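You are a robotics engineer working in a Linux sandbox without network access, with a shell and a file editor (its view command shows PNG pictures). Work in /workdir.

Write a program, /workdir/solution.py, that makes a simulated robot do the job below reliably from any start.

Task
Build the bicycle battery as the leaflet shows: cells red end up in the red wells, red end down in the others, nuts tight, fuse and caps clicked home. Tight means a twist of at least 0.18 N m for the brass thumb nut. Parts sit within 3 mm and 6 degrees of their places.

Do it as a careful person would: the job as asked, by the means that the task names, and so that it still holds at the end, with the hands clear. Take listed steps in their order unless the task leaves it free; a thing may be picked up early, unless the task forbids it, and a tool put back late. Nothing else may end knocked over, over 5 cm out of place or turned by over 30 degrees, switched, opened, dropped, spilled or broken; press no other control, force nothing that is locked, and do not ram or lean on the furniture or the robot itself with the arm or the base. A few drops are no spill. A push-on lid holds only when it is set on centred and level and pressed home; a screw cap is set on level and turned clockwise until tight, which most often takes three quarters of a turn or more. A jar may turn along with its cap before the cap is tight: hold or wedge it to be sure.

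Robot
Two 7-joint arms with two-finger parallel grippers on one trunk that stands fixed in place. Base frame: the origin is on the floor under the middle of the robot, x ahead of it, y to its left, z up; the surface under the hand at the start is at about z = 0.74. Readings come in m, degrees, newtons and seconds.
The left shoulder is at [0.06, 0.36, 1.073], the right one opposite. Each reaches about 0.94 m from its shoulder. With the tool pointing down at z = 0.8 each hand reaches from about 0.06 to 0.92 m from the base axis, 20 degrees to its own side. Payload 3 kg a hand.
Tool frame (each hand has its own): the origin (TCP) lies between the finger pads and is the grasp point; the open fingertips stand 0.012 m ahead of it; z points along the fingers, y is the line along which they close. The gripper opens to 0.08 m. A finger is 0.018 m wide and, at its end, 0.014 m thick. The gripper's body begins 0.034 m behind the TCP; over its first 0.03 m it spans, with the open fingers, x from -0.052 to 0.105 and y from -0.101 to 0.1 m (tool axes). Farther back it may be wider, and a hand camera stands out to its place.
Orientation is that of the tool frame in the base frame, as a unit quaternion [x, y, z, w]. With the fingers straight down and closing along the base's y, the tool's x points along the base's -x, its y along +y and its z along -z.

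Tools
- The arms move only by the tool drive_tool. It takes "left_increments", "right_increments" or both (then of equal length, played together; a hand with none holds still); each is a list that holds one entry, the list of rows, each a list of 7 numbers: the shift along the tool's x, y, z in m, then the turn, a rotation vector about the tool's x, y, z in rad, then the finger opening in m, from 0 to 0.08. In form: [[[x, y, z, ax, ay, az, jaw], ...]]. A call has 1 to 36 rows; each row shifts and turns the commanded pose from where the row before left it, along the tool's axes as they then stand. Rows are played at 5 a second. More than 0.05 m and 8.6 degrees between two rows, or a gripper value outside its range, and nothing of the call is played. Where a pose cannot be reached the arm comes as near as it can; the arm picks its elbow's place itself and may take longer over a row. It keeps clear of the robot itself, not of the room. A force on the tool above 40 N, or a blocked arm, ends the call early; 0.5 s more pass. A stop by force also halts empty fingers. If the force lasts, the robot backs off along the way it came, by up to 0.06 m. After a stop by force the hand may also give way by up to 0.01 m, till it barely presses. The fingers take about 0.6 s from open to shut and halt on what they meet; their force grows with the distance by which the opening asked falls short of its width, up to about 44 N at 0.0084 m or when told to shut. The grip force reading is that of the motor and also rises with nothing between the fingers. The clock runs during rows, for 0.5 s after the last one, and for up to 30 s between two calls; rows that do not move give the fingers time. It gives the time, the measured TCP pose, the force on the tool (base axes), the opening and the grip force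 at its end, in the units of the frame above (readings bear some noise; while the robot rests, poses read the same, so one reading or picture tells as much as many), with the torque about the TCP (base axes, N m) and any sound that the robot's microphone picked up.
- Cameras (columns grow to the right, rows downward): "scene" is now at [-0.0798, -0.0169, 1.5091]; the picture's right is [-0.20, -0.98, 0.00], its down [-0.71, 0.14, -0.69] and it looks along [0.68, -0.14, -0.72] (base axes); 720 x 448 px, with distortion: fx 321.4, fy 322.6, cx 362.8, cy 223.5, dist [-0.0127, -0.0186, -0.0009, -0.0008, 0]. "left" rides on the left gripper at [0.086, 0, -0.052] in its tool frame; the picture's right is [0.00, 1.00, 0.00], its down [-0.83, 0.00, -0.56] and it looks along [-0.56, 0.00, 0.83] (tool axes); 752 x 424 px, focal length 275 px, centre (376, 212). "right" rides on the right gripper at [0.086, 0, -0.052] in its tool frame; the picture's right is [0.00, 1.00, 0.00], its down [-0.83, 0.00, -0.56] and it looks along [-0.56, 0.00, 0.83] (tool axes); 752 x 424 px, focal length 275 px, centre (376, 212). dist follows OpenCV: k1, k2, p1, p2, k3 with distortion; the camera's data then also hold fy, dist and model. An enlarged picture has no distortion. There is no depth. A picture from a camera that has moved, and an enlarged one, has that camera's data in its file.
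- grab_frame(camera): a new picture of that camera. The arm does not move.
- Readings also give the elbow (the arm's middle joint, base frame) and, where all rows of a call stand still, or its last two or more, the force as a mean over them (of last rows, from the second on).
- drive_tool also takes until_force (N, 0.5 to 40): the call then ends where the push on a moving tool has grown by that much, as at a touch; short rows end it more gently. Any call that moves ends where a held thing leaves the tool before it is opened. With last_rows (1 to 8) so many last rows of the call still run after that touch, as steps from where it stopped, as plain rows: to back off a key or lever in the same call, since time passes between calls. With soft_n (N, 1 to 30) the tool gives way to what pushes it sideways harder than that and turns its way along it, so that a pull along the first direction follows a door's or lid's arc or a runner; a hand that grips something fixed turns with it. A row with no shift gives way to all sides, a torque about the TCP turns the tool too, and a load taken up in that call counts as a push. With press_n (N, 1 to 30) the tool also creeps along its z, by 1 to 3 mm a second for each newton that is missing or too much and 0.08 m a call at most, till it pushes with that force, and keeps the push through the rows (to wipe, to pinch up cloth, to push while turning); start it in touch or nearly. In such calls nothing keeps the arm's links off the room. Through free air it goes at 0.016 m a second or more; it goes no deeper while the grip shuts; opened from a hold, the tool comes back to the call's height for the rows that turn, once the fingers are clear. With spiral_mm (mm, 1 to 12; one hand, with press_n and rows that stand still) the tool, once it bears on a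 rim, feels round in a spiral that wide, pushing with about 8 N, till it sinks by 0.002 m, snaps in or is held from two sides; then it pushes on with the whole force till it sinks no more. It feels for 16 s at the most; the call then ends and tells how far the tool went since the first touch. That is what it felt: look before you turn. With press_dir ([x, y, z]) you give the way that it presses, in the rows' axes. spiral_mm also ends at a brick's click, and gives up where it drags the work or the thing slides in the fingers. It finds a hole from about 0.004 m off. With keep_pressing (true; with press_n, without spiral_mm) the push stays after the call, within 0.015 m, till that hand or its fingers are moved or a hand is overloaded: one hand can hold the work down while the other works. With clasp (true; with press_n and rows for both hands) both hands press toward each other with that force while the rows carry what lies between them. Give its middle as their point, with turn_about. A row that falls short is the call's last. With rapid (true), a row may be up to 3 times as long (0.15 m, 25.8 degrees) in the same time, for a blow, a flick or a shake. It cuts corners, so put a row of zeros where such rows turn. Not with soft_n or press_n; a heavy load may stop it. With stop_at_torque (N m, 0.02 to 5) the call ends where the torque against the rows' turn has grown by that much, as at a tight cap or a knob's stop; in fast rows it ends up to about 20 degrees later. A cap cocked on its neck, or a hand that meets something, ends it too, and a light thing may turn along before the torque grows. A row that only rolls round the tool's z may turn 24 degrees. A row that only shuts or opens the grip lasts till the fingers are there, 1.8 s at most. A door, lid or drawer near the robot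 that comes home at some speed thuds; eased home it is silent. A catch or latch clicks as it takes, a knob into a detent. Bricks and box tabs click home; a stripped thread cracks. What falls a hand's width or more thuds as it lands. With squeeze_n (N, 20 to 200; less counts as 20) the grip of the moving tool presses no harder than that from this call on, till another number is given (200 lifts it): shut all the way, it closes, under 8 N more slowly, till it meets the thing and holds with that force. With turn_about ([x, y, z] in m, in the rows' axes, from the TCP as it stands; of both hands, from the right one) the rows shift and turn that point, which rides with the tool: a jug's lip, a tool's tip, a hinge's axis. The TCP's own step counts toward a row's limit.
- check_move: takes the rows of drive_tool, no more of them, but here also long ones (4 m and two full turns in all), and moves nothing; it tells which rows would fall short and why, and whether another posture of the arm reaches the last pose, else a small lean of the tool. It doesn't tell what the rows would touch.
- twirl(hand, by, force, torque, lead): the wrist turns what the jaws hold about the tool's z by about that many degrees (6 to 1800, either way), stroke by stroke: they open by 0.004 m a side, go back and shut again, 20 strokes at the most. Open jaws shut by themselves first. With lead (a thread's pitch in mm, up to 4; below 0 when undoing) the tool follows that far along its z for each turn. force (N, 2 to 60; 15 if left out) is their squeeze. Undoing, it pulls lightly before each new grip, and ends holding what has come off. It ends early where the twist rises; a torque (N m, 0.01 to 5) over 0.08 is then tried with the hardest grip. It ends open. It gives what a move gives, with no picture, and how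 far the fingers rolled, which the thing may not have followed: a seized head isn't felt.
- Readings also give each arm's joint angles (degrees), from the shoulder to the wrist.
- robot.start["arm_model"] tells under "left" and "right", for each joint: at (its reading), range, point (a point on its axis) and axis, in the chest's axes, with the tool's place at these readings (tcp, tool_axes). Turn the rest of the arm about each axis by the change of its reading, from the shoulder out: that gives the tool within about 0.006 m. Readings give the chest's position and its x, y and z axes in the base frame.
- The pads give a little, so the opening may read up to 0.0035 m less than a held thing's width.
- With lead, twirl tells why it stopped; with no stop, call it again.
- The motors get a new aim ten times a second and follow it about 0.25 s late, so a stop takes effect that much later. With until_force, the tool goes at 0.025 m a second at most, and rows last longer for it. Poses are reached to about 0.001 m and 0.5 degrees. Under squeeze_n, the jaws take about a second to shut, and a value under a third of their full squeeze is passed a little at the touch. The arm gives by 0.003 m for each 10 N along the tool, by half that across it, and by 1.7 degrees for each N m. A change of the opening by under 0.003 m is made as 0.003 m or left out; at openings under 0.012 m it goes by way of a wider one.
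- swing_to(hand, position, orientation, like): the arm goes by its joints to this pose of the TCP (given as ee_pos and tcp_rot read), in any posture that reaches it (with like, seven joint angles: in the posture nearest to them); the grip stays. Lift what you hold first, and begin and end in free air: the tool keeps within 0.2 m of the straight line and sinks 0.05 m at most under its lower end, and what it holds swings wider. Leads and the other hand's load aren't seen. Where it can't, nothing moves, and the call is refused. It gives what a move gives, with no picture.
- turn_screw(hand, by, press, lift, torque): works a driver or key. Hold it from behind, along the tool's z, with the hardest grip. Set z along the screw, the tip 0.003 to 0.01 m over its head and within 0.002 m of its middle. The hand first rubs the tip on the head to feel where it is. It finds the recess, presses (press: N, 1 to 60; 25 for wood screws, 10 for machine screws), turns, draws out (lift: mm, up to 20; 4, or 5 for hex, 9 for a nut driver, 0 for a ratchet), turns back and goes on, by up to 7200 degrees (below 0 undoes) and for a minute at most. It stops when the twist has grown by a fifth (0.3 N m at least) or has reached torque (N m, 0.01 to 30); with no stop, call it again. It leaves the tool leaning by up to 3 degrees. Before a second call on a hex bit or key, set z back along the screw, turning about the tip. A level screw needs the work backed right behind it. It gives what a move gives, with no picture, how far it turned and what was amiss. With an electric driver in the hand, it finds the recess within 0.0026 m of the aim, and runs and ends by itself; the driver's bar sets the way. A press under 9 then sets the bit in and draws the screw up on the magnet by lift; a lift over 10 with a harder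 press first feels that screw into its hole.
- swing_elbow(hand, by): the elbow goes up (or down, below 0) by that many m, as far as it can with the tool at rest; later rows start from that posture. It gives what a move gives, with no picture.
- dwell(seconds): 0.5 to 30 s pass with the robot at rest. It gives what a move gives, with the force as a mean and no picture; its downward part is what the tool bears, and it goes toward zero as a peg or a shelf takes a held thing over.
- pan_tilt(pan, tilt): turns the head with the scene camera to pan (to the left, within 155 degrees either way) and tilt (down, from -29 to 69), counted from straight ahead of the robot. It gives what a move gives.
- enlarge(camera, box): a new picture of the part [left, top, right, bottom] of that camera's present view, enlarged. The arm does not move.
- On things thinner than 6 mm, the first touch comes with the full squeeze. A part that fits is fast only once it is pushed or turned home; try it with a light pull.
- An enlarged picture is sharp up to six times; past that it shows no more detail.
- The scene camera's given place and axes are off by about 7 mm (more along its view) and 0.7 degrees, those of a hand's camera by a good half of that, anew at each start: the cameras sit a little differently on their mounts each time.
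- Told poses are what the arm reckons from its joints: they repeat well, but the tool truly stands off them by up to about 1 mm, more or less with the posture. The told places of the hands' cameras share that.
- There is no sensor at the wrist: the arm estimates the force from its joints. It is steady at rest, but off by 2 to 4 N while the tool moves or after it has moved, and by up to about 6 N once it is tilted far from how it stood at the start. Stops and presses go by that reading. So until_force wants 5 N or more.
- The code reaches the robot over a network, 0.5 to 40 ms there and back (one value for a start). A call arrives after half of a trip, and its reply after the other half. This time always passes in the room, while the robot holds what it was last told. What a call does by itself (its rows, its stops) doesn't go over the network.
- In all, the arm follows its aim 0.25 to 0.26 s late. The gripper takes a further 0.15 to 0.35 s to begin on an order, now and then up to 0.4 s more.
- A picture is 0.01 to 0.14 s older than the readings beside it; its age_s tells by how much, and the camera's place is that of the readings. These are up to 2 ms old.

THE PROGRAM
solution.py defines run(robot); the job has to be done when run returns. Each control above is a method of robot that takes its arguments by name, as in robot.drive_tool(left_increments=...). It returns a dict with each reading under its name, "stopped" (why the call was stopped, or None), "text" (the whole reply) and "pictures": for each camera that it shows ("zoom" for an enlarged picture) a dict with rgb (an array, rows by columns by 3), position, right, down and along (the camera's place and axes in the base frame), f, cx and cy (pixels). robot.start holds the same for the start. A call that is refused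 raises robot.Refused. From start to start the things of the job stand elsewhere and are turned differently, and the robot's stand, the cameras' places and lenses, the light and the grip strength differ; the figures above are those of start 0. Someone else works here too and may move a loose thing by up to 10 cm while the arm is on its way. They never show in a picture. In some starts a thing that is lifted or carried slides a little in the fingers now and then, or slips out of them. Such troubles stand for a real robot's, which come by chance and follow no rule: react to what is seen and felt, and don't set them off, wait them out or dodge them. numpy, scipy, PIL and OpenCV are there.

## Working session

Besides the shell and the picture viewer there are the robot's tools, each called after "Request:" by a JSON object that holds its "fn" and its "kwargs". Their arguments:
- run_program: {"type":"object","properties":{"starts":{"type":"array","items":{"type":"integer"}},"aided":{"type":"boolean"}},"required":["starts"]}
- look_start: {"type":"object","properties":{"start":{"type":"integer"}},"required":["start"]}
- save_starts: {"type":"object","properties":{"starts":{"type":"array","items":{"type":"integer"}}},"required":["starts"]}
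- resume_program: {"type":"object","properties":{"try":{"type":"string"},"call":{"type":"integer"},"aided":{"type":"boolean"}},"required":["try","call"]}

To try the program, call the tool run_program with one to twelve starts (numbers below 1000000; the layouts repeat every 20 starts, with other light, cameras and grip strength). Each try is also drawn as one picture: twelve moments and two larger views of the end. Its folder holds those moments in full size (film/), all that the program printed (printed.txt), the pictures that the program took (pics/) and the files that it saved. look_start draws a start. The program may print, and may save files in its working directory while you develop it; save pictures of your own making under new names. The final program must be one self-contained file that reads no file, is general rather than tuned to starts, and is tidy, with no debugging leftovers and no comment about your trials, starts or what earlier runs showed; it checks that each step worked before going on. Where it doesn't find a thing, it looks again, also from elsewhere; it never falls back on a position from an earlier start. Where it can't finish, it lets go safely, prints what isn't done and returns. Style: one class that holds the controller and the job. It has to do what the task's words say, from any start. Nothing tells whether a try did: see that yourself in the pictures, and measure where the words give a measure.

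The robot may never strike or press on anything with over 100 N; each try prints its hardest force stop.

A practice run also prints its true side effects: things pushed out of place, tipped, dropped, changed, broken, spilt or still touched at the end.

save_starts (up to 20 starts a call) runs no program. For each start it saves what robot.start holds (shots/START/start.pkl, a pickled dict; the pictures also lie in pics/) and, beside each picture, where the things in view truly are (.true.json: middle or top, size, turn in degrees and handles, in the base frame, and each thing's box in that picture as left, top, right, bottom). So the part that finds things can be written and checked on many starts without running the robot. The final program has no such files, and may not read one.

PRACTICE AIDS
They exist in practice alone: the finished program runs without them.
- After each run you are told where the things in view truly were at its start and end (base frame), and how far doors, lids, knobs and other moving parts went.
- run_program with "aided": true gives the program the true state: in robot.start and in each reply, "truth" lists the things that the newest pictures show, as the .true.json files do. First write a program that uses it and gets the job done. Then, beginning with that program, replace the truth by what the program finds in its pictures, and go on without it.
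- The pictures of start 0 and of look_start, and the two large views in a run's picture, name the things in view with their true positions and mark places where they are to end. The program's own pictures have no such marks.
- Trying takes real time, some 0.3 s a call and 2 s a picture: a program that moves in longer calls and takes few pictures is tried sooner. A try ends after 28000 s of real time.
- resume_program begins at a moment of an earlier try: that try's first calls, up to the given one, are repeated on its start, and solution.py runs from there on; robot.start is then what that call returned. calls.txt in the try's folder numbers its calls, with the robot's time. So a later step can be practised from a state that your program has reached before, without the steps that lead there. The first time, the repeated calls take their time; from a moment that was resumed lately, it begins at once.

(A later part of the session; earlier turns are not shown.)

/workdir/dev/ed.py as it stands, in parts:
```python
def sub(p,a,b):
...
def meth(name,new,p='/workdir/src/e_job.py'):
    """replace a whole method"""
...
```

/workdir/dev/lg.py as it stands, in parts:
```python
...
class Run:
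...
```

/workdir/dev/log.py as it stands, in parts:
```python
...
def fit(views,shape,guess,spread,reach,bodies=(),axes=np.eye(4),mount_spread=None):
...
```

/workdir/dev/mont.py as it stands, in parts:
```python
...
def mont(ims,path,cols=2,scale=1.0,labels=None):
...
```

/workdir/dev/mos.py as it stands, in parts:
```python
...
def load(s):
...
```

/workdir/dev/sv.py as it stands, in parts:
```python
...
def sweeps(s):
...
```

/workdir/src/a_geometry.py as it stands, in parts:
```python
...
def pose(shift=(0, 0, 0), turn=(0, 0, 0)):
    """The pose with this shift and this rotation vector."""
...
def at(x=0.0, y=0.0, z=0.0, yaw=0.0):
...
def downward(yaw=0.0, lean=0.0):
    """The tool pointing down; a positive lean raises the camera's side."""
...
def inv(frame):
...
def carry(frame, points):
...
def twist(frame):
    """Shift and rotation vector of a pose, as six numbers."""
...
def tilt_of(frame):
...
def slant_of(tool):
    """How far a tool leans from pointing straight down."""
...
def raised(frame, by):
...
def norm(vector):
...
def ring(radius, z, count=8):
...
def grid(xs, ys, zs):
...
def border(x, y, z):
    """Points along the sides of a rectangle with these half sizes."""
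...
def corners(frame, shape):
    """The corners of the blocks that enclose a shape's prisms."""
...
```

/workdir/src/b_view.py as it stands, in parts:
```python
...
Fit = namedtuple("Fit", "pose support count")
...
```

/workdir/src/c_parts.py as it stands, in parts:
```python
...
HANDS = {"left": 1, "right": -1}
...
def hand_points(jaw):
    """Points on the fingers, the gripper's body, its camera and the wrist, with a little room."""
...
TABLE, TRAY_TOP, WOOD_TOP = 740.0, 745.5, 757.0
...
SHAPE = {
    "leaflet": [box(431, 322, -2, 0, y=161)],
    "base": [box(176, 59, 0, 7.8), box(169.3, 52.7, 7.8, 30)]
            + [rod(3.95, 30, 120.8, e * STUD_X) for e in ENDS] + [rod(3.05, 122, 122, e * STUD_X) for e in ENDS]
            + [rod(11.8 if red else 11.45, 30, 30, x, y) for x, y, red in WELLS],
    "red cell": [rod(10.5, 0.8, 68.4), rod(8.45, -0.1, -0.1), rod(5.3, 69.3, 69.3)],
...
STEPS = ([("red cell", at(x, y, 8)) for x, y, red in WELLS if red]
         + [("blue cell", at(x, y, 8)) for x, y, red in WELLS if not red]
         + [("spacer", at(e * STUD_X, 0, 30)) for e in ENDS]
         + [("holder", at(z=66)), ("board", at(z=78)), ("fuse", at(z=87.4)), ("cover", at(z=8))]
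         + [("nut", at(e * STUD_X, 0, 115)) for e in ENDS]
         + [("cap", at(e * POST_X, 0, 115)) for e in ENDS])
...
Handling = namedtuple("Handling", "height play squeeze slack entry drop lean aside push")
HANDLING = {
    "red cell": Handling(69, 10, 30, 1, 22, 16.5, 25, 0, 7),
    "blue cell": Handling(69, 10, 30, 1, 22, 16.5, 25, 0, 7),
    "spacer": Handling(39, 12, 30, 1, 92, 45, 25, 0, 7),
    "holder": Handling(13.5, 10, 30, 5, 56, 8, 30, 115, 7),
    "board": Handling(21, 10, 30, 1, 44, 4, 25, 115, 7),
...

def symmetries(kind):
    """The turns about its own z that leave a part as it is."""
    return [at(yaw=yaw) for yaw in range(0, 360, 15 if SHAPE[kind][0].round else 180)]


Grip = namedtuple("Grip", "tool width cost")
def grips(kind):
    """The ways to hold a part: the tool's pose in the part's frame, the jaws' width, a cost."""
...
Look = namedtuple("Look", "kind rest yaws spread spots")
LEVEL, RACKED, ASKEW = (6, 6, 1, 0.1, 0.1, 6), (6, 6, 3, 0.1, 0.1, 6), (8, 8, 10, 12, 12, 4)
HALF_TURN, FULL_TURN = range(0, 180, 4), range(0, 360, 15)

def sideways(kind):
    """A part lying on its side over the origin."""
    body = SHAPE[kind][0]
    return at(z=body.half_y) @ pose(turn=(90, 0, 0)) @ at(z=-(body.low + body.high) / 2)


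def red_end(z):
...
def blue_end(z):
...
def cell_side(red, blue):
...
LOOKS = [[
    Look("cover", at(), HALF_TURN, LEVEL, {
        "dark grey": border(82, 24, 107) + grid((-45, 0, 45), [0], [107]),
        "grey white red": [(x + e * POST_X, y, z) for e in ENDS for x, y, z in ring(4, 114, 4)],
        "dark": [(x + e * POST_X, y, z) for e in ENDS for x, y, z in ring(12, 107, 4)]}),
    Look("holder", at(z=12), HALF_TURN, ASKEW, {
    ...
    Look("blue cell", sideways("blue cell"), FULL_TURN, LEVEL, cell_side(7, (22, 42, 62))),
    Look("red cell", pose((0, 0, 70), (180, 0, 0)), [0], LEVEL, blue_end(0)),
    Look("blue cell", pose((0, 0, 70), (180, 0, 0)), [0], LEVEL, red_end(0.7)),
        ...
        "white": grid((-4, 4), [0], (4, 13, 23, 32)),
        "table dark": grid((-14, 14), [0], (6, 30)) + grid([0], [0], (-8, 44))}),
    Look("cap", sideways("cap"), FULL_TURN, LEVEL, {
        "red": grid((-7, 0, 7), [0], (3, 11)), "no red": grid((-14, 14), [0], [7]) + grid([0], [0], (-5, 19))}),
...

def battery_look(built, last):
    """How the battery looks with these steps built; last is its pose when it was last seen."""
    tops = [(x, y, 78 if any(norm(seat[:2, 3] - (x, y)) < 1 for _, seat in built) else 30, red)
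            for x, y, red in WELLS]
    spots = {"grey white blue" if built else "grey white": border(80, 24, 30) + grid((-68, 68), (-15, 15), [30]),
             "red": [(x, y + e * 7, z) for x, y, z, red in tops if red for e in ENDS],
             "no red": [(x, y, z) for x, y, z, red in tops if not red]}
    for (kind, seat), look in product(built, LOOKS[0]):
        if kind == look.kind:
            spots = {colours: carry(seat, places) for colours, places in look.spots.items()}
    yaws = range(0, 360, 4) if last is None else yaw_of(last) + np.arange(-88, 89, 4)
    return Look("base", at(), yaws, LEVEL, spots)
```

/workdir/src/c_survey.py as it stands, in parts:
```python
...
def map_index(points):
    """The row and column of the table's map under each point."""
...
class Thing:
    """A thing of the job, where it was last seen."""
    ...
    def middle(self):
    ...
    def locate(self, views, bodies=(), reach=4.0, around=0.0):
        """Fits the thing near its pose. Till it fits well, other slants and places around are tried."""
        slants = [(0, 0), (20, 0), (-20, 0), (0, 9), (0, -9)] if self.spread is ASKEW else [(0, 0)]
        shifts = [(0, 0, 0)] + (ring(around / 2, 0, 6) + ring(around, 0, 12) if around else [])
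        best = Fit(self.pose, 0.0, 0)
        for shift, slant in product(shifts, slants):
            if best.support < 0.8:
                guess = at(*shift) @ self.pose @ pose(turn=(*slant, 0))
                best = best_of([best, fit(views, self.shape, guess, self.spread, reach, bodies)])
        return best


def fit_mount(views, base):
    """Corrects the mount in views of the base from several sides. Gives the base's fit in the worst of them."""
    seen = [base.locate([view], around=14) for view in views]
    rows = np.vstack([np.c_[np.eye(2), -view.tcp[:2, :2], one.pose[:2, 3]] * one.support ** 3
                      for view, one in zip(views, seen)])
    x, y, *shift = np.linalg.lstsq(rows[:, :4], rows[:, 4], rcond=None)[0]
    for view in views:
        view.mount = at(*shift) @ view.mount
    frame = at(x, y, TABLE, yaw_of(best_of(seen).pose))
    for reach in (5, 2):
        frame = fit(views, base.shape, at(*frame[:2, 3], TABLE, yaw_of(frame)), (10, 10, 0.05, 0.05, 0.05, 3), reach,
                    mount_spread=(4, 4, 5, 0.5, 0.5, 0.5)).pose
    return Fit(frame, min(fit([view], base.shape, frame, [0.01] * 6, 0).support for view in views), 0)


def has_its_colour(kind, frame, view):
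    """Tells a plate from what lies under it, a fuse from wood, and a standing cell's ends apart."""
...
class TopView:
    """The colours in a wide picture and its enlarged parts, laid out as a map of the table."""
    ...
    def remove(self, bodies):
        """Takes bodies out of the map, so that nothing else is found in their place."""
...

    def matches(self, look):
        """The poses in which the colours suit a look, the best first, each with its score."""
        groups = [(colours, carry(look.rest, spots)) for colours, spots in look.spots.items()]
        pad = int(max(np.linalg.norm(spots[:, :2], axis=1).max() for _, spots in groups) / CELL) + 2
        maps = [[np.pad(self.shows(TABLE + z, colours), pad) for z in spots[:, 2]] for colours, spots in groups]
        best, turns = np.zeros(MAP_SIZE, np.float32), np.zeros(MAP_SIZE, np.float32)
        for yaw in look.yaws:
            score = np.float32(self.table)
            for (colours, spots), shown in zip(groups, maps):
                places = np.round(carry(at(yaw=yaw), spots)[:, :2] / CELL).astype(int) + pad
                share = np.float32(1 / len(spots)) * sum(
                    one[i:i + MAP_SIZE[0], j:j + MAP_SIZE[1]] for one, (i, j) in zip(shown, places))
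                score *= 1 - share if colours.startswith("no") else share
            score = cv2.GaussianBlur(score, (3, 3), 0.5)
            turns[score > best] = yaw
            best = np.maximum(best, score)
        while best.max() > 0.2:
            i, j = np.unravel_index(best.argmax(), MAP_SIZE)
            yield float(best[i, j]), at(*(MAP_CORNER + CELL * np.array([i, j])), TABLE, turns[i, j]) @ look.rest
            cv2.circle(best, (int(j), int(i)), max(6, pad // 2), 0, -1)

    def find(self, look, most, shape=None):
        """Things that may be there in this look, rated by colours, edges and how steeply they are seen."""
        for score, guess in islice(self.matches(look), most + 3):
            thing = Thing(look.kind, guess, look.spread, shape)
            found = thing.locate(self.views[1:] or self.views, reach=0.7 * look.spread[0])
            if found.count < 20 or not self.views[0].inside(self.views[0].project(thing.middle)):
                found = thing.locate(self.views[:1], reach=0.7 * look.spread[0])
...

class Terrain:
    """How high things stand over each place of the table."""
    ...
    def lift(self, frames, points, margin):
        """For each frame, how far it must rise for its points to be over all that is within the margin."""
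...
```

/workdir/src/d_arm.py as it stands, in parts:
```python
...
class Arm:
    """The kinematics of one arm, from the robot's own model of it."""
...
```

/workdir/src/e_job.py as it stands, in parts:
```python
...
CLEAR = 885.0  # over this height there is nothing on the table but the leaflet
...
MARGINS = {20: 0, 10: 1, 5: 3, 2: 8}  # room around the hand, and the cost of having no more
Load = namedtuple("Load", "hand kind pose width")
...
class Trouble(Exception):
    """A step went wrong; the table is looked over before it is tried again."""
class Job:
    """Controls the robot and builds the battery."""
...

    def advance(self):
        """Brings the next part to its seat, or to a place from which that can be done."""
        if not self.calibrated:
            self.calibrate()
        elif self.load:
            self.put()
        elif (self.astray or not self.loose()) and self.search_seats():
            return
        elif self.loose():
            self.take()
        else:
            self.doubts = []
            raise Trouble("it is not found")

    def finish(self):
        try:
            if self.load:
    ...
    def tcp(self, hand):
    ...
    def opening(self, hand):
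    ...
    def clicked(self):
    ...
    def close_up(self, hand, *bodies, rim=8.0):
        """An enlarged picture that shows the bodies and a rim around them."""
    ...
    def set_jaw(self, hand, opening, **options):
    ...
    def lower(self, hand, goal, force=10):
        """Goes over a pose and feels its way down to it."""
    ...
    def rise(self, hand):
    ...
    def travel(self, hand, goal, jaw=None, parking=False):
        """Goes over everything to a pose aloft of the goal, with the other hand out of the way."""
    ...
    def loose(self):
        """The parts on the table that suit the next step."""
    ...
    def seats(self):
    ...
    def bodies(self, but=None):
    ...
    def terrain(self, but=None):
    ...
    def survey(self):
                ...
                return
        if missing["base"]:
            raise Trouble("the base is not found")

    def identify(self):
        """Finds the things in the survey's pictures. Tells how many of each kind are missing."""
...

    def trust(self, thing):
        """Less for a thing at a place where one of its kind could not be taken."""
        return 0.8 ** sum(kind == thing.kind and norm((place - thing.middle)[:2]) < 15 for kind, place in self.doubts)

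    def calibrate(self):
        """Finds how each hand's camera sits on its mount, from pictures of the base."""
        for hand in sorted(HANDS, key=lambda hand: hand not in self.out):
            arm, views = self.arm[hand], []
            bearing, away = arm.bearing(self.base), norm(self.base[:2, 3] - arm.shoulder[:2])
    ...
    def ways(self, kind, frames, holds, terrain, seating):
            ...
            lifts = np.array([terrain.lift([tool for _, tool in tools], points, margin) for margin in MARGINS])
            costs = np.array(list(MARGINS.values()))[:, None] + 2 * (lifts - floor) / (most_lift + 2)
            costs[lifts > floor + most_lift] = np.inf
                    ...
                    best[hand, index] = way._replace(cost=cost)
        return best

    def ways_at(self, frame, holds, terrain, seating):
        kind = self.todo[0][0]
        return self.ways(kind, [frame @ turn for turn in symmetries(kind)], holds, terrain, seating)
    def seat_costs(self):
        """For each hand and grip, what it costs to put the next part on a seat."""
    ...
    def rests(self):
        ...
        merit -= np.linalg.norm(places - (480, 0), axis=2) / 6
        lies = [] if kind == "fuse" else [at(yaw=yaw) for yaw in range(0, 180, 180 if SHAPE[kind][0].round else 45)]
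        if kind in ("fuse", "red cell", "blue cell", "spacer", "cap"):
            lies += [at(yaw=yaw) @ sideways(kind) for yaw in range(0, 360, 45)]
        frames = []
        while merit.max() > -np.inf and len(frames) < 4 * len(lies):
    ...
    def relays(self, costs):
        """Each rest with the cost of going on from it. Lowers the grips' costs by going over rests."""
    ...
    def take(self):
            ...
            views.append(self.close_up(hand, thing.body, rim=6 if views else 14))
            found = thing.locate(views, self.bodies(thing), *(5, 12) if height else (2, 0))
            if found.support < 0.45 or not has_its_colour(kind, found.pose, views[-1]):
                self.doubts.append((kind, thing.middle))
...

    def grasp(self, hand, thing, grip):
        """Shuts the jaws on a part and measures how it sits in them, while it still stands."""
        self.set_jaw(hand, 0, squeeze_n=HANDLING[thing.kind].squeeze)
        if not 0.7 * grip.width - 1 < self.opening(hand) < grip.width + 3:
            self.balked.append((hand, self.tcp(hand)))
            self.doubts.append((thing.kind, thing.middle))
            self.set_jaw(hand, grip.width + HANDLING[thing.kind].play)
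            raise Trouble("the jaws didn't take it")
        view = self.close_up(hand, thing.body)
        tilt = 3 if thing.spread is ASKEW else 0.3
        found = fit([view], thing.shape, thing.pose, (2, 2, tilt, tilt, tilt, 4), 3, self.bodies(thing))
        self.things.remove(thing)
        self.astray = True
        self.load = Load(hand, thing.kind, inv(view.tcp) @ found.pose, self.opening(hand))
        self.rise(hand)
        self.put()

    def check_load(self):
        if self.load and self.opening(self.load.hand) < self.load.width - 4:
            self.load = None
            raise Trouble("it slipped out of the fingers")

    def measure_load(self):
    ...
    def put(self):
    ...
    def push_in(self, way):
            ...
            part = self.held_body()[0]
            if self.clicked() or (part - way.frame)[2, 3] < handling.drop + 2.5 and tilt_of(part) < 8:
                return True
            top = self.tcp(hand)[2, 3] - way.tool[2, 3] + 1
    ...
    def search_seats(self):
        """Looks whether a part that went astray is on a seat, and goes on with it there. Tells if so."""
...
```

```bash
cd /workdir && python3 - <<'P'
exec(open('dev/ed.py').read())
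sub(J,'''            if self.clicked() or (part - way.frame)[2, 3] < handling.drop + 2.5 and tilt_of(part) < 8:
''','''            guided = (part - way.frame)[2, 3] < (handling.entry - 1.4 if tight else handling.drop + 2.5)
            if self.clicked() or guided and tilt_of(part) < 8:
''')
# leaning further at the seat
sub(P,'''    "red cell": Handling(69, 10, 30, 1, 22, 16.5, 25, 0, 7),
    "blue cell": Handling(69, 10, 30, 1, 22, 16.5, 25, 0, 7),
    "spacer": Handling(39, 12, 30, 1, 92, 45, 25, 0, 7),''','''    "red cell": Handling(69, 10, 30, 1, 22, 16.5, 25, 0, 7),
    "blue cell": Handling(69, 10, 30, 1, 22, 16.5, 25, 0, 7),
    "spacer": Handling(39, 12, 30, 1, 92, 55, 50, 0, 7),''')
sub(P,'''def sideways(kind):
    """A part lying on its side over the origin."""
    body = SHAPE[kind][0]
    return at(z=body.half_y) @ pose(turn=(90, 0, 0)) @ at(z=-(body.low + body.high) / 2)
''','''def tipped(kind, by=90):
    """A part that is tipped over by this angle, on the origin."""
    frame = pose(turn=(by, 0, 0))
    points = corners(frame, SHAPE[kind][:1])
    return at(*-points.mean(0)[:2], -points[:, 2].min()) @ frame
''')
s=open(P).read().replace('sideways(','tipped(').replace('pose((0, 0, 70), (180, 0, 0))','UPENDED'); open(P,'w').write(s)
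sub(P,'Look("red cell", UPENDED','Look("red cell", tipped("red cell", 180)'); sub(P,'Look("blue cell", UPENDED','Look("blue cell", tipped("blue cell", 180)')
sub(P,'''        "table dark": grid((-14, 14), [0], (6, 30)) + grid([0], [0], (-8, 44))}),
''','''        "no white": grid((-14, 14), [0], (6, 30)) + grid([0], [0], (-8, 44))}),
    Look("spacer", at(), [0], LEVEL, {"white": ring(6.3, 36), "no white": ring(1, 36, 4) + ring(12, 36, 4)}),
    Look("nut", at(), [0], LEVEL, {"yellow white": ring(8, 12), "no yellow white": ring(1, 12, 4) + ring(17, 12, 4)}),
    Look("nut", tipped("nut"), FULL_TURN[:12], LEVEL, {
        "brass": grid((-7, 0, 7), [8], (3, 9)),
        "no brass": grid((-17, 17), [0], [6]) + grid((-6, 6), [0], (-7, 19))}),
''')
sub(J,'''        lies = [] if kind == "fuse" else [at(yaw=yaw) for yaw in range(0, 180, 180 if SHAPE[kind][0].round else 45)]
        if kind in ("fuse", "red cell", "blue cell", "spacer", "cap"):
            lies += [at(yaw=yaw) @ sideways(kind) for yaw in range(0, 360, 45)]
''','''        lies = [] if kind == "fuse" else [at(yaw=yaw) for yaw in range(0, 180, 180 if SHAPE[kind][0].round else 45)]
        lies += [at(yaw=yaw) @ tipped(kind, by) for by in TIPPED.get(kind, ()) for yaw in range(0, 360, 45)]
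''')
sub(P,'''def symmetries(kind):''','''# By how much a part may be tipped when it is left on the table. A flat one then drops onto a face.
TIPPED = {"red cell": [90], "blue cell": [90], "spacer": [90], "fuse": [90], "nut": [25], "cap": [25, 112]}


def symmetries(kind):''')
sub(J,"costs = np.array(list(MARGINS.values()))[:, None] + 2 * (lifts - floor) / (most_lift + 2)","costs = np.array(list(MARGINS.values()))[:, None] + 2 * (lifts - floor) / (most_lift + 2) + 5 * slants")
# grasping
meth('grasp','''
    def grasp(self, hand, thing, grip):
        """Shuts the jaws on a part and measures how it sits in them, while it still stands."""
        self.set_jaw(hand, 0, squeeze_n=HANDLING[thing.kind].squeeze)
        if not 0.4 * grip.width < self.opening(hand) < grip.width + 3:
            self.balked.append((hand, self.tcp(hand)))
            self.doubts.append((thing.kind, thing.middle))
            self.set_jaw(hand, grip.width + HANDLING[thing.kind].play)
            raise Trouble("the jaws didn't take it")
        view, best = self.close_up(hand, thing.body), Fit(thing.pose, 0.0, 0)
        tilt = 3 if thing.spread is ASKEW else 0.3
        for turn in (0, 22, -22):
            if best.support < 0.6:
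                guess = at(*thing.middle, turn) @ at(*-thing.middle) @ thing.pose
                found = fit([view], thing.shape, guess, (2, 2, tilt, tilt, tilt, 4), 3, self.bodies(thing))
                best = found if found.support > best.support + 0.1 else best
        self.things.remove(thing)
        self.astray = True
        self.load = Load(hand, thing.kind, inv(view.tcp) @ best.pose, self.opening(hand))
        self.rise(hand)
        self.put()
''')
sub(J,'''            found = thing.locate(views, self.bodies(thing), *(5, 12) if height else (2, 0))
''','''            found = thing.inspect(views, self.bodies(thing), *(5, 12) if height else (2, 0))
''')
sub(S,'''def fit_mount(''','''    def inspect(self, views, bodies, reach, around):
        """Locates the thing; where that goes much better if it lies askew, it is taken to do so."""
        found = self.locate(views, bodies, reach, around)
        if found.support < 0.75 and self.spread is not ASKEW:
            askew = Thing(self.kind, found.pose, ASKEW).locate(views, bodies, reach, around / 2)
            if askew.support > found.support + 0.15:
                found, self.spread = askew, ASKEW
        return found


def fit_mount(''')
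sub(S,'''        return best


    def inspect''','''        return best

    def inspect''')
sub(S,'''                guess = at(*shift) @ self.pose @ pose(turn=(*slant, 0))
''','''                guess = at(*shift) @ self.pose @ top @ pose(turn=(*slant, 0)) @ inv(top)
''')
sub(S,'''        best = Fit(self.pose, 0.0, 0)
        for shift, slant''','''        best, top = Fit(self.pose, 0.0, 0), at(z=self.shape[0].high)
        for shift, slant''')
# strays
sub(S,'''    def matches(self, look):
        """The poses in which the colours suit a look, the best first, each with its score."""''','''    def matches(self, look, within):
        """The poses within an area in which the colours suit a look, the best first, each with its score."""''')
sub(S,"score = np.float32(self.table)","score = np.float32(self.table & within)")
sub(S,"def find(self, look, most, shape=None):","def find(self, look, most, shape=None, within=True):")
sub(S,"islice(self.matches(look), most + 3)","islice(self.matches(look, within), most + 3)")
sub(S,'''class Terrain:''','''def find_stray(tops, kind, ground, trust):
    """The likeliest part of a kind that lies askew or on other things, whose heights are given; or None."""
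    seen = []
    for level in range(2, 120, 14):
        within = cv2.dilate(np.uint8(np.abs(ground - TABLE - level) < 13), np.ones((9, 9)))
        looks = [look._replace(rest=raised(look.rest, level), spread=ASKEW)
                 for look in sum(LOOKS, []) if look.kind == kind and within.any()]
        seen += [thing for look in looks for top in tops for thing in top.find(look, 0, within=within)]
    seen = [thing for thing in seen if thing.quality * trust(thing) > 0.35]
    return max(seen, key=lambda thing: thing.quality * trust(thing), default=None)


class Terrain:''')
sub(J,'''        if missing["base"]:
            raise Trouble("the base is not found")
''','''        if self.base is None:
            raise Trouble("the base is not found")

    def search_strays(self):
        """Searches the survey's pictures for the next part, lying askew or on other things. Tells if it is there."""
        tops = [TopView(views) for views in self.sweeps]
        for top in tops:
            top.remove([thing.body for thing in self.things if thing.kind not in ("holder", "board", "cover")])
        ground = np.maximum(self.terrain().height, self.wood * (TABLE + 11))
        thing = find_stray(tops, self.todo[0][0], ground, self.trust)
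        self.things += [thing] if thing else []
        return thing is not None
''')
meth('trust','''
    def trust(self, thing):
        """Less for a thing at a place where one of its kind could not be taken, none for one that is built in."""
        if any(kind == thing.kind and norm(Thing(kind, self.base @ seat).middle - thing.middle) < 14
               for kind, seat in self.built):
            return 0.0
        return 0.8 ** sum(kind == thing.kind and norm((place - thing.middle)[:2]) < 15 for kind, place in self.doubts)
''')
meth('advance','''
    def advance(self):
        """Brings the next part to its seat, or to a place from which that can be done."""
        lacking = len(self.loose()) < len(self.seats()) and (self.astray or not self.loose())
        if not self.calibrated:
            self.calibrate()
        elif self.load:
            self.put()
        elif lacking and self.search_seats():
            return
        elif lacking and self.search_strays() or self.loose():
            self.take()
        else:
            self.doubts = []
            raise Trouble("it is not found")
''')
P
cat > /tmp/t.py <<'P'
import sys; sys.argv=['x']; exec(open('/workdir/dev/lg.py').read())
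import time
def job(run,call=None,nsweeps=2):
    R=Run(run); c,tag,blob=[s for s in R.states if call is None or s[0]==call][-1]; st=pickle.loads(zlib.decompress(blob))
    j=Job.__new__(Job); j.__dict__.update({k:v for k,v in st.items() if k not in('things','built','load')})
    j.things=[Thing(k,p,ASKEW if a else LEVEL) for k,p,a in st['things']]; j.built=[STEPS[i] for i in st['built']]; j.todo=[x for i,x in enumerate(STEPS) if i not in st['built']]
    j.load=st['load'] and Load(*st['load']); j.balked=[]; j.doubts=[]
    start=pickle.load(open('/workdir/shots/0/start.pkl','rb')); j.arm={h:Arm(start['arm_model'][h],pose(1000*np.array(start['chest position']))) for h in HANDS}
    ns=[n for n,v in enumerate(R.views) if v['call']<=c][-5*nsweeps:]
    j.sweeps=[[R.view(n) for n in ns[i:i+5]] for i in range(0,len(ns),5)]
    return j
def show(j): print(' '.join(f"{t.kind[:3]}{t.quality*100:.0f}({t.middle[0]:.0f},{t.middle[1]:.0f},{t.middle[2]:.0f},t{tilt_of(t.pose):.0f})" for t in j.things))
def front(j,kind): j.todo=[x for x in j.todo if x[0]==kind]+[x for x in j.todo if x[0]!=kind]
def plan(j,thing):
    t=time.time(); front(j,thing.kind); onward=j.seat_costs(); holds=grips(thing.kind)
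    picks=list(j.ways_at(thing.pose,holds,j.terrain(thing),False).items()); relay=not any(k in onward for k,_ in picks)
    if relay: j.relays(onward)
    tot=[w.cost+onward.get(k,np.inf) for k,w in picks]
    if not picks: return 'NO PICK'
    k,w=picks[np.argmin(tot)]
    return f"{len(picks)} picks, best {min(tot):.0f} {k} slant {slant_of(w.tool):.0f} lift {w.lift:.1f} {'relay' if relay else ''} {time.time()-t:.0f}s"
P
cp /tmp/t.py dev/oj.py; cat >> /tmp/t.py <<'P'
for s in (63,66,70):
    j=job(f'024_start{s}',nsweeps=4); m=j.identify(); print(s,dict(+m)); show(j)
    for kind in +m:
        if kind in HANDLING:
            front(j,kind); t=time.time(); r=j.search_strays(); print('stray',kind,r,'%.0fs'%(time.time()-t), r and (j.things[-1].middle,j.things[-1].quality,tilt_of(j.things[-1].pose)))
    for t in j.things:
        if t.kind in HANDLING and (tilt_of(t.pose)>3 or t.kind in('cap','nut','cover')): print('  ',t.kind,t.middle,'tilt %.0f'%tilt_of(t.pose),plan(j,t))
P
./mk && python3 /tmp/t.py
```

```text
63 {'base': 1}
lea67(858,42,874,t57) boa99(555,-137,750,t13) hol86(502,44,761,t0) cov43(655,-35,794,t0) red94(554,274,778,t0) red89(602,259,779,t0) blu86(589,214,780,t0) blu83(541,229,780,t0) red81(630,347,779,t0) red77(567,317,778,t0) blu75(581,361,780,t0) blu69(642,390,780,t0) blu68(594,404,779,t0) red58(603,308,778,t0) nut99(488,178,746,t0) cap96(451,-13,747,t0) nut96(448,205,746,t0) spa94(495,132,758,t0) cap92(538,112,747,t0) spa90(493,488,758,t0) fus83(343,-175,743,t90)
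   board [ 555.44 -137.27  750.32] tilt 13 7 picks, best 70 ('right', 50) slant 41 lift 0.9 relay 2s
   cover [654.7  -34.83 794.22] tilt 0 38 picks, best 2 ('right', 0) slant 0 lift 0.0  0s
   nut [487.92 177.54 746.04] tilt 0 7 picks, best 6 ('right', 0) slant 0 lift 0.0  0s
   cap [451.01 -12.94 746.61] tilt 0 8 picks, best 2 ('right', 0) slant 0 lift 0.0  0s
   nut [447.66 205.12 745.96] tilt 0 8 picks, best 4 ('right', 0) slant 0 lift 0.0  0s
   cap [537.86 111.53 746.62] tilt 0 7 picks, best 3 ('right', 0) slant 0 lift 0.0  0s
   fuse [ 343.47 -175.12  742.59] tilt 90 68 picks, best inf ('left', 4) slant 45 lift 12.3 relay 2s
66 {'red cell': 1}
lea65(935,90,875,t57) hol97(432,-135,744,t6) boa91(525,-273,762,t1) cov71(658,-110,793,t0) red93(671,245,778,t0) red89(694,205,778,t0) blu84(717,166,779,t0) blu81(648,285,780,t0) red79(713,271,779,t0) red78(691,311,778,t0) blu77(762,192,779,t0) blu75(624,326,779,t0) blu65(667,351,779,t0) cap95(582,63,747,t0) spa94(522,103,758,t0) fus93(463,0,761,t1) nut69(471,114,746,t0) cap45(767,61,747,t0) nut44(587,83,746,t0) spa96(462,413,748,t90)
stray red cell True 7s (array([641.62, -75.76, 894.55]), 0.4536989756354701, 24.485335248299172)
   holder [ 431.86 -135.37  744.24] tilt 6 177 picks, best inf ('left', 0) slant 6 lift 5.5 relay 3s
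   cover [ 657.96 -110.34  793.5 ] tilt 0 2 picks, best inf ('right', 16) slant 12 lift 0.0 relay 1s
   cap [582.41  62.86 746.61] tilt 0 6 picks, best 18 ('right', 1) slant 20 lift 1.4  0s
   nut [470.91 113.71 745.97] tilt 0 8 picks, best 3 ('right', 0) slant 0 lift 0.0  0s
   cap [767.1   60.65 746.61] tilt 0 6 picks, best 17 ('left', 2) slant 20 lift 1.4  0s
   nut [586.63  82.96 746.08] tilt 0 6 picks, best 6 ('right', 0) slant 0 lift 0.0  0s
   spacer [462.48 413.41 748.02] tilt 90 5 picks, best 26 ('left', 4) slant 45 lift 6.8  0s
   red cell [641.62 -75.76 894.55] tilt 24 10 picks, best 19 ('left', 2) slant 5 lift 0.0  0s
70 {}
lea69(840,99,875,t58) hol74(458,-376,759,t7) boa50(659,-0,746,t1) cov43(614,-69,795,t0) red96(503,227,779,t0) red96(552,223,779,t0) blu85(549,177,779,t0) red80(558,269,779,t0) blu79(499,182,779,t0) red79(563,315,779,t0) red71(518,289,778,t0) blu58(512,319,780,t0) blu58(516,367,779,t0) blu57(567,361,779,t0) cap98(485,57,747,t0) fus90(475,-71,743,t90) spa90(462,292,758,t0) nut86(383,20,746,t0) nut85(400,167,746,t0) cap76(418,-63,747,t0) spa98(389,319,748,t90)
   holder [ 457.89 -375.82  758.5 ] tilt 7 155 picks, best 25 ('right', 145) slant 5 lift 0.0  0s
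   cover [614.08 -69.26 794.81] tilt 0 23 picks, best 9 ('left', 14) slant 0 lift 0.0  0s
   cap [484.97  57.37 746.6 ] tilt 0 6 picks, best 15 ('right', 2) slant 20 lift 1.4  0s
   fuse [474.63 -70.63 742.58] tilt 90 39 picks, best inf ('left', 7) slant 45 lift 12.3 relay 1s
   nut [383.35  19.89 746.03] tilt 0 8 picks, best 3 ('right', 0) slant 0 lift 0.0  0s
   nut [400.13 167.43 746.04] tilt 0 8 picks, best 3 ('right', 0) slant 0 lift 0.0  0s
   cap [417.64 -62.85 746.76] tilt 0 NO PICK
   spacer [389.36 318.63 748.07] tilt 90 9 picks, best 61 ('left', 6) slant 0 lift 4.9 relay 1s
```

```bash
cd /workdir && python3 - <<'P'
exec(open('dev/ed.py').read())
s=open(P).read()
a=s.index('''], [
    Look("spacer", at(), [0], LEVEL, {
        "white": ring(6.3, 36), "no white": ring(1, 36, 4), "no white wood"'''); b=s.index('def battery_look')
s=s[:a]+'''], [
    Look("red cell", tipped("red cell"), FULL_TURN, LEVEL, cell_side(63, (8, 28, 48))),
    Look("blue cell", tipped("blue cell"), FULL_TURN, LEVEL, cell_side(7, (22, 42, 62))),
    Look("red cell", tipped("red cell", 180), [0], LEVEL, blue_end(0)),
    Look("blue cell", tipped("blue cell", 180), [0], LEVEL, red_end(0.7)),
], [
    Look("spacer", at(), [0], LEVEL, {
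        "white": ring(6.3, 36), "no white": ring(1, 36, 4), "no white wood": ring(12, 36)}),
    Look("spacer", tipped("spacer"), FULL_TURN[:12], LEVEL, {
        "white": grid((-4, 4), [0], (4, 13, 23, 32)),
        "no white": grid((-14, 14), [0], (6, 30)) + grid([0], [0], (-8, 44))}),
    Look("nut", at(), [0], LEVEL, {
        "brass white": ring(8, 12), "dark table": ring(1, 12, 4), "table dark": ring(19, 12)}),
    Look("nut", tipped("nut"), FULL_TURN[:12], LEVEL, {
        "brass": grid((-7, 0, 7), [8], (3, 9)), "no brass": grid((-17, 17), [0], [6]) + grid((-6, 6), [0], (-7, 19))}),
    Look("cap", at(), [0], LEVEL, {"red": ring(7, 14) + ring(2, 14, 4), "no red blue": ring(15, 14)}),
    Look("cap", tipped("cap"), FULL_TURN, LEVEL, {
        "red": grid((-7, 0, 7), [0], (3, 11)), "no red": grid((-14, 14), [0], [7]) + grid([0], [0], (-5, 19))}),
    Look("fuse", tipped("fuse"), FULL_TURN, LEVEL, {
        "yellow": grid((-6, 0, 6), [2.6], (9.5, 16)), "white grey": grid((-4.6, 4.6), [0], [3.5]),
        "no yellow wood": grid((-15, 15), [2.6], [13]) + grid((-5, 5), [2.6], (0, 24))}),
    Look("fuse", at(z=8.4), FULL_TURN[:12], (6, 6, 2, 3, 2, 10), {
        "yellow": grid((-7, -3.5, 0, 3.5, 7), [0], [19]), "wood": grid((-18, 18), (-12, 0, 12), [6.6]),
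        "no yellow": border(14, 10, 19), "no wood": ring(40, 6.6, 12), "no wood orange": ring(55, 6.6, 12)}),
], [
    Look("spacer", at(), [0], LEVEL, {"white": ring(6.3, 36), "no white": ring(1, 36, 4) + ring(12, 36, 4)}),
    Look("nut", at(), [0], LEVEL, {"yellow white": ring(8, 12), "no yellow white": ring(1, 12, 4) + ring(17, 12, 4)}),
    Look("fuse", tipped("fuse"), FULL_TURN, LEVEL, {
        "yellow": grid((-6, 0, 6), [2.6], (9.5, 16)),
        "no yellow": grid((-15, 15), [2.6], [13]) + grid((-5, 5), [2.6], (2, 24))}),
]]


'''+s[b:]
open(P,'w').write(s)
sub(S,"thing.quality * trust(thing) > 0.35]","thing.quality * trust(thing) > 0.42]")
meth('take','''
    def best_pick(self):
        """The part, hand, grip and way with which the next step is done most easily, or None."""
        holds, onward = grips(self.todo[0][0]), self.seat_costs()
        picks = [(thing, key, way) for thing in self.loose()
                 for key, way in self.ways_at(thing.pose, holds, self.terrain(thing), False).items()]
        if picks and not any(key in onward for _, key, _ in picks):
            self.relays(onward)
        totals = [way.cost + onward.get(key, np.inf) + 3 * (key[0] not in self.out) for _, key, way in picks]
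        if min(totals, default=np.inf) == np.inf:
            return None
        thing, (hand, index), way = picks[np.argmin(totals)]
        return thing, hand, holds[index], way

    def look_closely(self, hand, thing, views):
        """Takes one more picture of a part and corrects its pose by all of them."""
        views.append(self.close_up(hand, thing.body, rim=6 if views else 18))
        found = thing.inspect(views, self.bodies(thing), *(2, 0) if views[1:] else (5, 12))
        if found.support < 0.45 or not has_its_colour(thing.kind, found.pose, views[-1]):
            self.doubts.append((thing.kind, thing.middle))
            raise Trouble("it is not where it was seen")
        thing.pose = found.pose

    def visit(self, thing):
        """Looks at a part from right over it."""
        above = Grip(at(z=CLEAR + 20) @ downward(), 70, 0)
        frames = [at(*thing.middle[:2], 0, yaw) for yaw in FULL_TURN]
        ways = self.ways(thing.kind, frames, [above], self.terrain(), False)
        if ways:
            (hand, _), way = min(ways.items(), key=lambda item: item[1].cost)
            self.travel(hand, way.tool, jaw=80)
            self.look_closely(hand, thing, [])

    def take(self):
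        pick = self.best_pick()
        if pick is None:
            for thing in self.loose():
                self.visit(thing)
            pick = self.best_pick()
        if pick is None:
            self.doubts += [(thing.kind, thing.middle) for thing in self.loose()]
            raise Trouble("no hand can take it")
        thing, hand, grip, way = pick
        thing.pose, views = way.frame, []
        self.travel(hand, way.tool, jaw=grip.width + HANDLING[thing.kind].play)
        for height in (25, 0):
            self.look_closely(hand, thing, views)
            way = self.ways(thing.kind, [thing.pose], [grip], self.terrain(thing), False).get((hand, 0))
            if way is None:
                return
            self.lower(hand, raised(way.tool, way.lift + height), force=10 if height else 7)
        self.grasp(hand, thing, grip)
''')
P
cp dev/oj.py /tmp/t.py; cat >> /tmp/t.py <<'P'
for s in (66,70):
    j=job(f'024_start{s}',nsweeps=4); t=time.time(); m=j.identify(); print(s,dict(+m),time.time()-t); show(j)
j=job('023_start71',350); t=time.time(); m=j.identify(); print(dict(+m),time.time()-t); show(j); print([plan(j,t) for t in j.things if t.kind=='spacer'])
j=job('022_start69',127); t=time.time(); m=j.identify(); print(dict(+m),time.time()-t); show(j); print([plan(j,t) for t in j.things if t.kind=='board'])
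P
./mk && python3 /tmp/t.py; cat dev/stats.py | head -40
```

```text
66 {'cap': 1} 23.905646562576294
lea65(935,90,875,t57) hol97(432,-135,744,t6) boa91(525,-273,762,t1) cov71(658,-110,793,t0) red93(671,245,778,t0) red89(694,205,778,t0) blu84(717,166,779,t0) blu81(648,285,780,t0) red79(713,271,779,t0) red78(691,311,778,t0) blu77(762,192,779,t0) blu75(624,326,779,t0) blu65(667,351,779,t0) red84(751,84,751,t90) spa96(462,413,748,t90) cap95(582,63,747,t0) spa94(522,103,758,t0) fus93(463,0,761,t1) nut92(591,86,752,t90) nut69(468,114,752,t90)
70 {} 27.855582237243652
lea69(840,99,875,t58) hol74(458,-376,759,t7) boa50(659,-0,746,t1) cov43(614,-69,795,t0) red96(503,227,779,t0) red96(552,223,779,t0) blu85(549,177,779,t0) red80(558,269,779,t0) blu79(499,182,779,t0) red79(563,315,779,t0) red71(518,289,778,t0) blu58(512,319,780,t0) blu58(516,367,779,t0) blu57(567,361,779,t0) cap98(485,57,747,t0) spa98(389,319,748,t90) fus90(475,-71,743,t90) spa90(462,292,758,t0) nut86(383,20,746,t0) nut85(400,167,746,t0) cap76(418,-63,747,t0)
{} 8.143244743347168
lea43(954,4,875,t57) hol88(483,-338,759,t6) boa75(536,-192,756,t29) cov59(793,-364,793,t0) fus96(605,-70,761,t1) cap95(490,-84,747,t0) nut92(466,-12,746,t0) nut90(487,81,746,t0) cap90(510,-142,747,t0) spa82(695,94,758,t0) spa69(422,254,748,t90)
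["8 picks, best 4 ('left', 0) slant 0 lift 0.0  0s", "10 picks, best 24 ('left', 4) slant 45 lift 6.9  0s"]
{} 8.028494596481323
lea63(857,86,874,t57) boa92(641,-196,750,t10) cov74(740,-257,793,t0) red90(522,281,778,t0) blu80(597,408,779,t0) blu79(514,235,779,t0) red78(530,326,778,t0) red77(572,272,778,t0) red74(580,317,778,t0) blu73(563,227,779,t0) red72(588,363,779,t0) blu71(548,416,779,t0) blu63(540,371,779,t0) cap95(432,-94,747,t0) cap95(359,12,747,t0) nut93(504,158,746,t0) nut91(367,202,746,t0) fus75(348,-199,743,t90)
['NO PICK']
exec(open('/workdir/dev/sv.py').read())
np.set_printoptions(precision=0)
R={}
for f in glob.glob('/tmp/fd*.pkl'): R.update(pickle.load(open(f,'rb')))
S={}
for (s,k),res in sorted(R.items()):
    v=mosview(s,k); wide=sweeps(s)[k][0]
    some=wide.rgb[::4,::4].reshape(-1,3); g=np.median(some[some[:,1]>np.maximum(some[:,0],some[:,2])+3],0)
    S.setdefault('med',[]).append(np.r_[g,100*g[0]/g[1],100*g[2]/g[1],0])
    def add(tag,P):
        u=v.project(np.array(P)); u=u[v.inside(u)]
        if len(u)==0: return
        c=np.median(sample(v.rgb,u[None])[0],0); o=[]
        for gain in (112/g[1],np.array([89,112,88])/g):
            h=cv2.cvtColor(np.float32(c*gain/255)[None,None],cv2.COLOR_RGB2HSV)[0,0]*[1,100,100]; h[0]=(h[0]+60)%360-60; o+=list(h)
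        S.setdefault(tag,[]).append(o)
    cells=[f[0][:3,3] for li,sc,g_,f,ok in res if li==5 and sc>.85 and f[1]>.7]
    if len(cells)==5: 
        c=np.mean(cells,0); add('wood',[c*[1,1,0]+(a,b,758) for a in(-4,0,4) for b in (-20,0,20)])
    for li,sc,g_,f,ok in res:
        if li==9 and f[1]>.85 and sc>.7: add('nut',carry(f[0],ring(8,12)))
        if li==10 and f[1]>.85 and sc>.5: add('fuse',carry(f[0],grid((-4,0,4),[2.6],(11,14))))
        if li==10 and f[1]>.85 and sc>.5: add('blade',carry(f[0],grid((-4.6,4.6),[0],[3.5])))
        if li==2 and f[1]>.8: add('cover',carry(f[0],border(80,20,107)))
        if li==3 and f[1]>.8: add('holder',carry(f[0],grid((-80, -68, 68, 80), (-18, -9, 9, 18), [12])))
        if li==4 and f[1]>.85 and sc>.2: add('board',carry(f[0],grid((-78, -63, 63, 78), (-18, -9, 9, 18), [8])))
        if li==1 and f[1]>.8: add('base',carry(f[0],grid((-68, 68), (-15, 15), [30])))
        if li==6 and f[1]>.7 and sc>.6: add('bluering',carry(f[0],ring(9.6,0)))
        if li==6 and f[1]>.7 and sc>.6: add('disc',carry(f[0],ring(4,0)))
        if li==7 and f[1]>.8 and sc>.8: add('cap',carry(f[0],ring(4,14)))
        if li==8 and f[1]>.85 and sc>.8: add('spacer',carry(f[0],ring(6.3,36)))
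for k,v in S.items():
    P=np.percentile(v,[0,10,50,90,100],0); print(f'{k:9}{len(v):4}',*[' '.join('%d'%x for x in P[:,j])+' |' for j in range(6)])
```

```bash
cd /workdir && cp dev/oj.py /tmp/t.py; cat >> /tmp/t.py <<'P'
j=job('022_start69',127); j.identify(); t=[t for t in j.things if t.kind=='board'][0]; T=j.terrain(t); print(t.pose)
res=[]
for i,g in enumerate(grips('board')):
    for f in symmetries('board'):
        tool=t.pose@f@g.tool
        if slant_of(tool)>50: continue
        pts=hand_points(min(g.width+10,80)); l=T.lift([tool],pts,2)[0]; P=carry(tool,pts); d=T.widened[2][map_index(P)]-P[:,2]
        res.append((l,i,g.cost,slant_of(tool),pts[d.argmax()],P[d.argmax()],twist(g.tool)[:3]))
for r in sorted(res,key=lambda r:r[0])[:14]: print('%.1f'%r[0],*r[1:])
H=np.maximum(T.height,T.wood*757); im=cv2.applyColorMap(np.uint8(np.clip((H-740)*2,0,255)),cv2.COLORMAP_JET)[...,::-1].copy()
c=corners(t.pose,SHAPE['board'][:1]); i,k=map_index(c); cv2.polylines(im,[cv2.convexHull(np.c_[k,i].astype(np.int32))],True,(255,255,255))
R=Run('022_start69'); mont([cv2.resize(im[180:420,170:420],None,fx=2,fy=2),u8(j.sweeps[0][0]),u8(j.sweeps[1][0])],'/workdir/v/a.png',cols=3)
P
python3 /tmp/t.py
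```

```text
[[   0.79   -0.61    0.11  640.8 ]
 [   0.62    0.78   -0.12 -195.85]
 [  -0.02    0.17    0.99  746.01]
 [   0.      0.      0.      1.  ]]
0.0 92 23.666666666666668 40.091215037390356 [-8. 41. 13.] [ 614.36 -268.71  743.2 ] [68.    0.   18.14]
0.0 93 31.0 39.158489946068244 [ -8. -43.   6.] [ 560.57 -207.42  749.63] [68.    0.   13.56]
3.1 87 27.8 23.178713128808454 [ -8. -41.  13.] [ 561.81 -208.76  742.42] [68.    0.   11.67]
3.1 112 27.8 23.178713128808454 [ 8. 41. 13.] [ 561.81 -208.76  742.42] [-68.     0.    11.67]
3.8 81 25.4 11.228300983424958 [ -8. -41.  13.] [ 559.19 -210.47  741.65] [68.    0.   10.08]
14.0 94 31.0 43.37428405357866 [ 84.  24. -43.] [ 651.37 -257.82  832.82] [68.    0.   13.56]
17.0 116 23.666666666666668 40.091215037390384 [105. -24. -43.] [ 515.1  -321.31  728.5 ] [-68.     0.    18.14]
18.6 118 31.0 39.158489946068244 [105.  24. -43.] [ 489.24 -288.45  726.9 ] [-68.     0.    13.56]
18.9 86 20.46666666666667 24.91951479535885 [ 77.  24. -43.] [ 653.4  -234.39  827.9 ] [68.    0.   16.25]
24.2 117 31.0 43.37428405357869 [105. -24. -43.] [ 509.85 -314.81  721.26] [-68.     0.    13.56]
26.2 11 7.8 14.470533583379648 [-38.   0. -41.] [ 660.75 -219.41  820.58] [ 0.    0.   25.75]
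33.9 88 27.8 30.523590657966736 [ 70.  24. -43.] [ 654.45 -246.44  812.86] [68.    0.   11.67]
34.4 80 18.066666666666666 14.624231567309693 [ 70.  24. -43.] [ 656.87 -228.38  812.44] [68.    0.   14.66]
34.4 110 20.46666666666667 24.91951479535885 [-52. -48. -41.] [ 649.3  -265.19  812.42] [-68.     0.    16.25]
```

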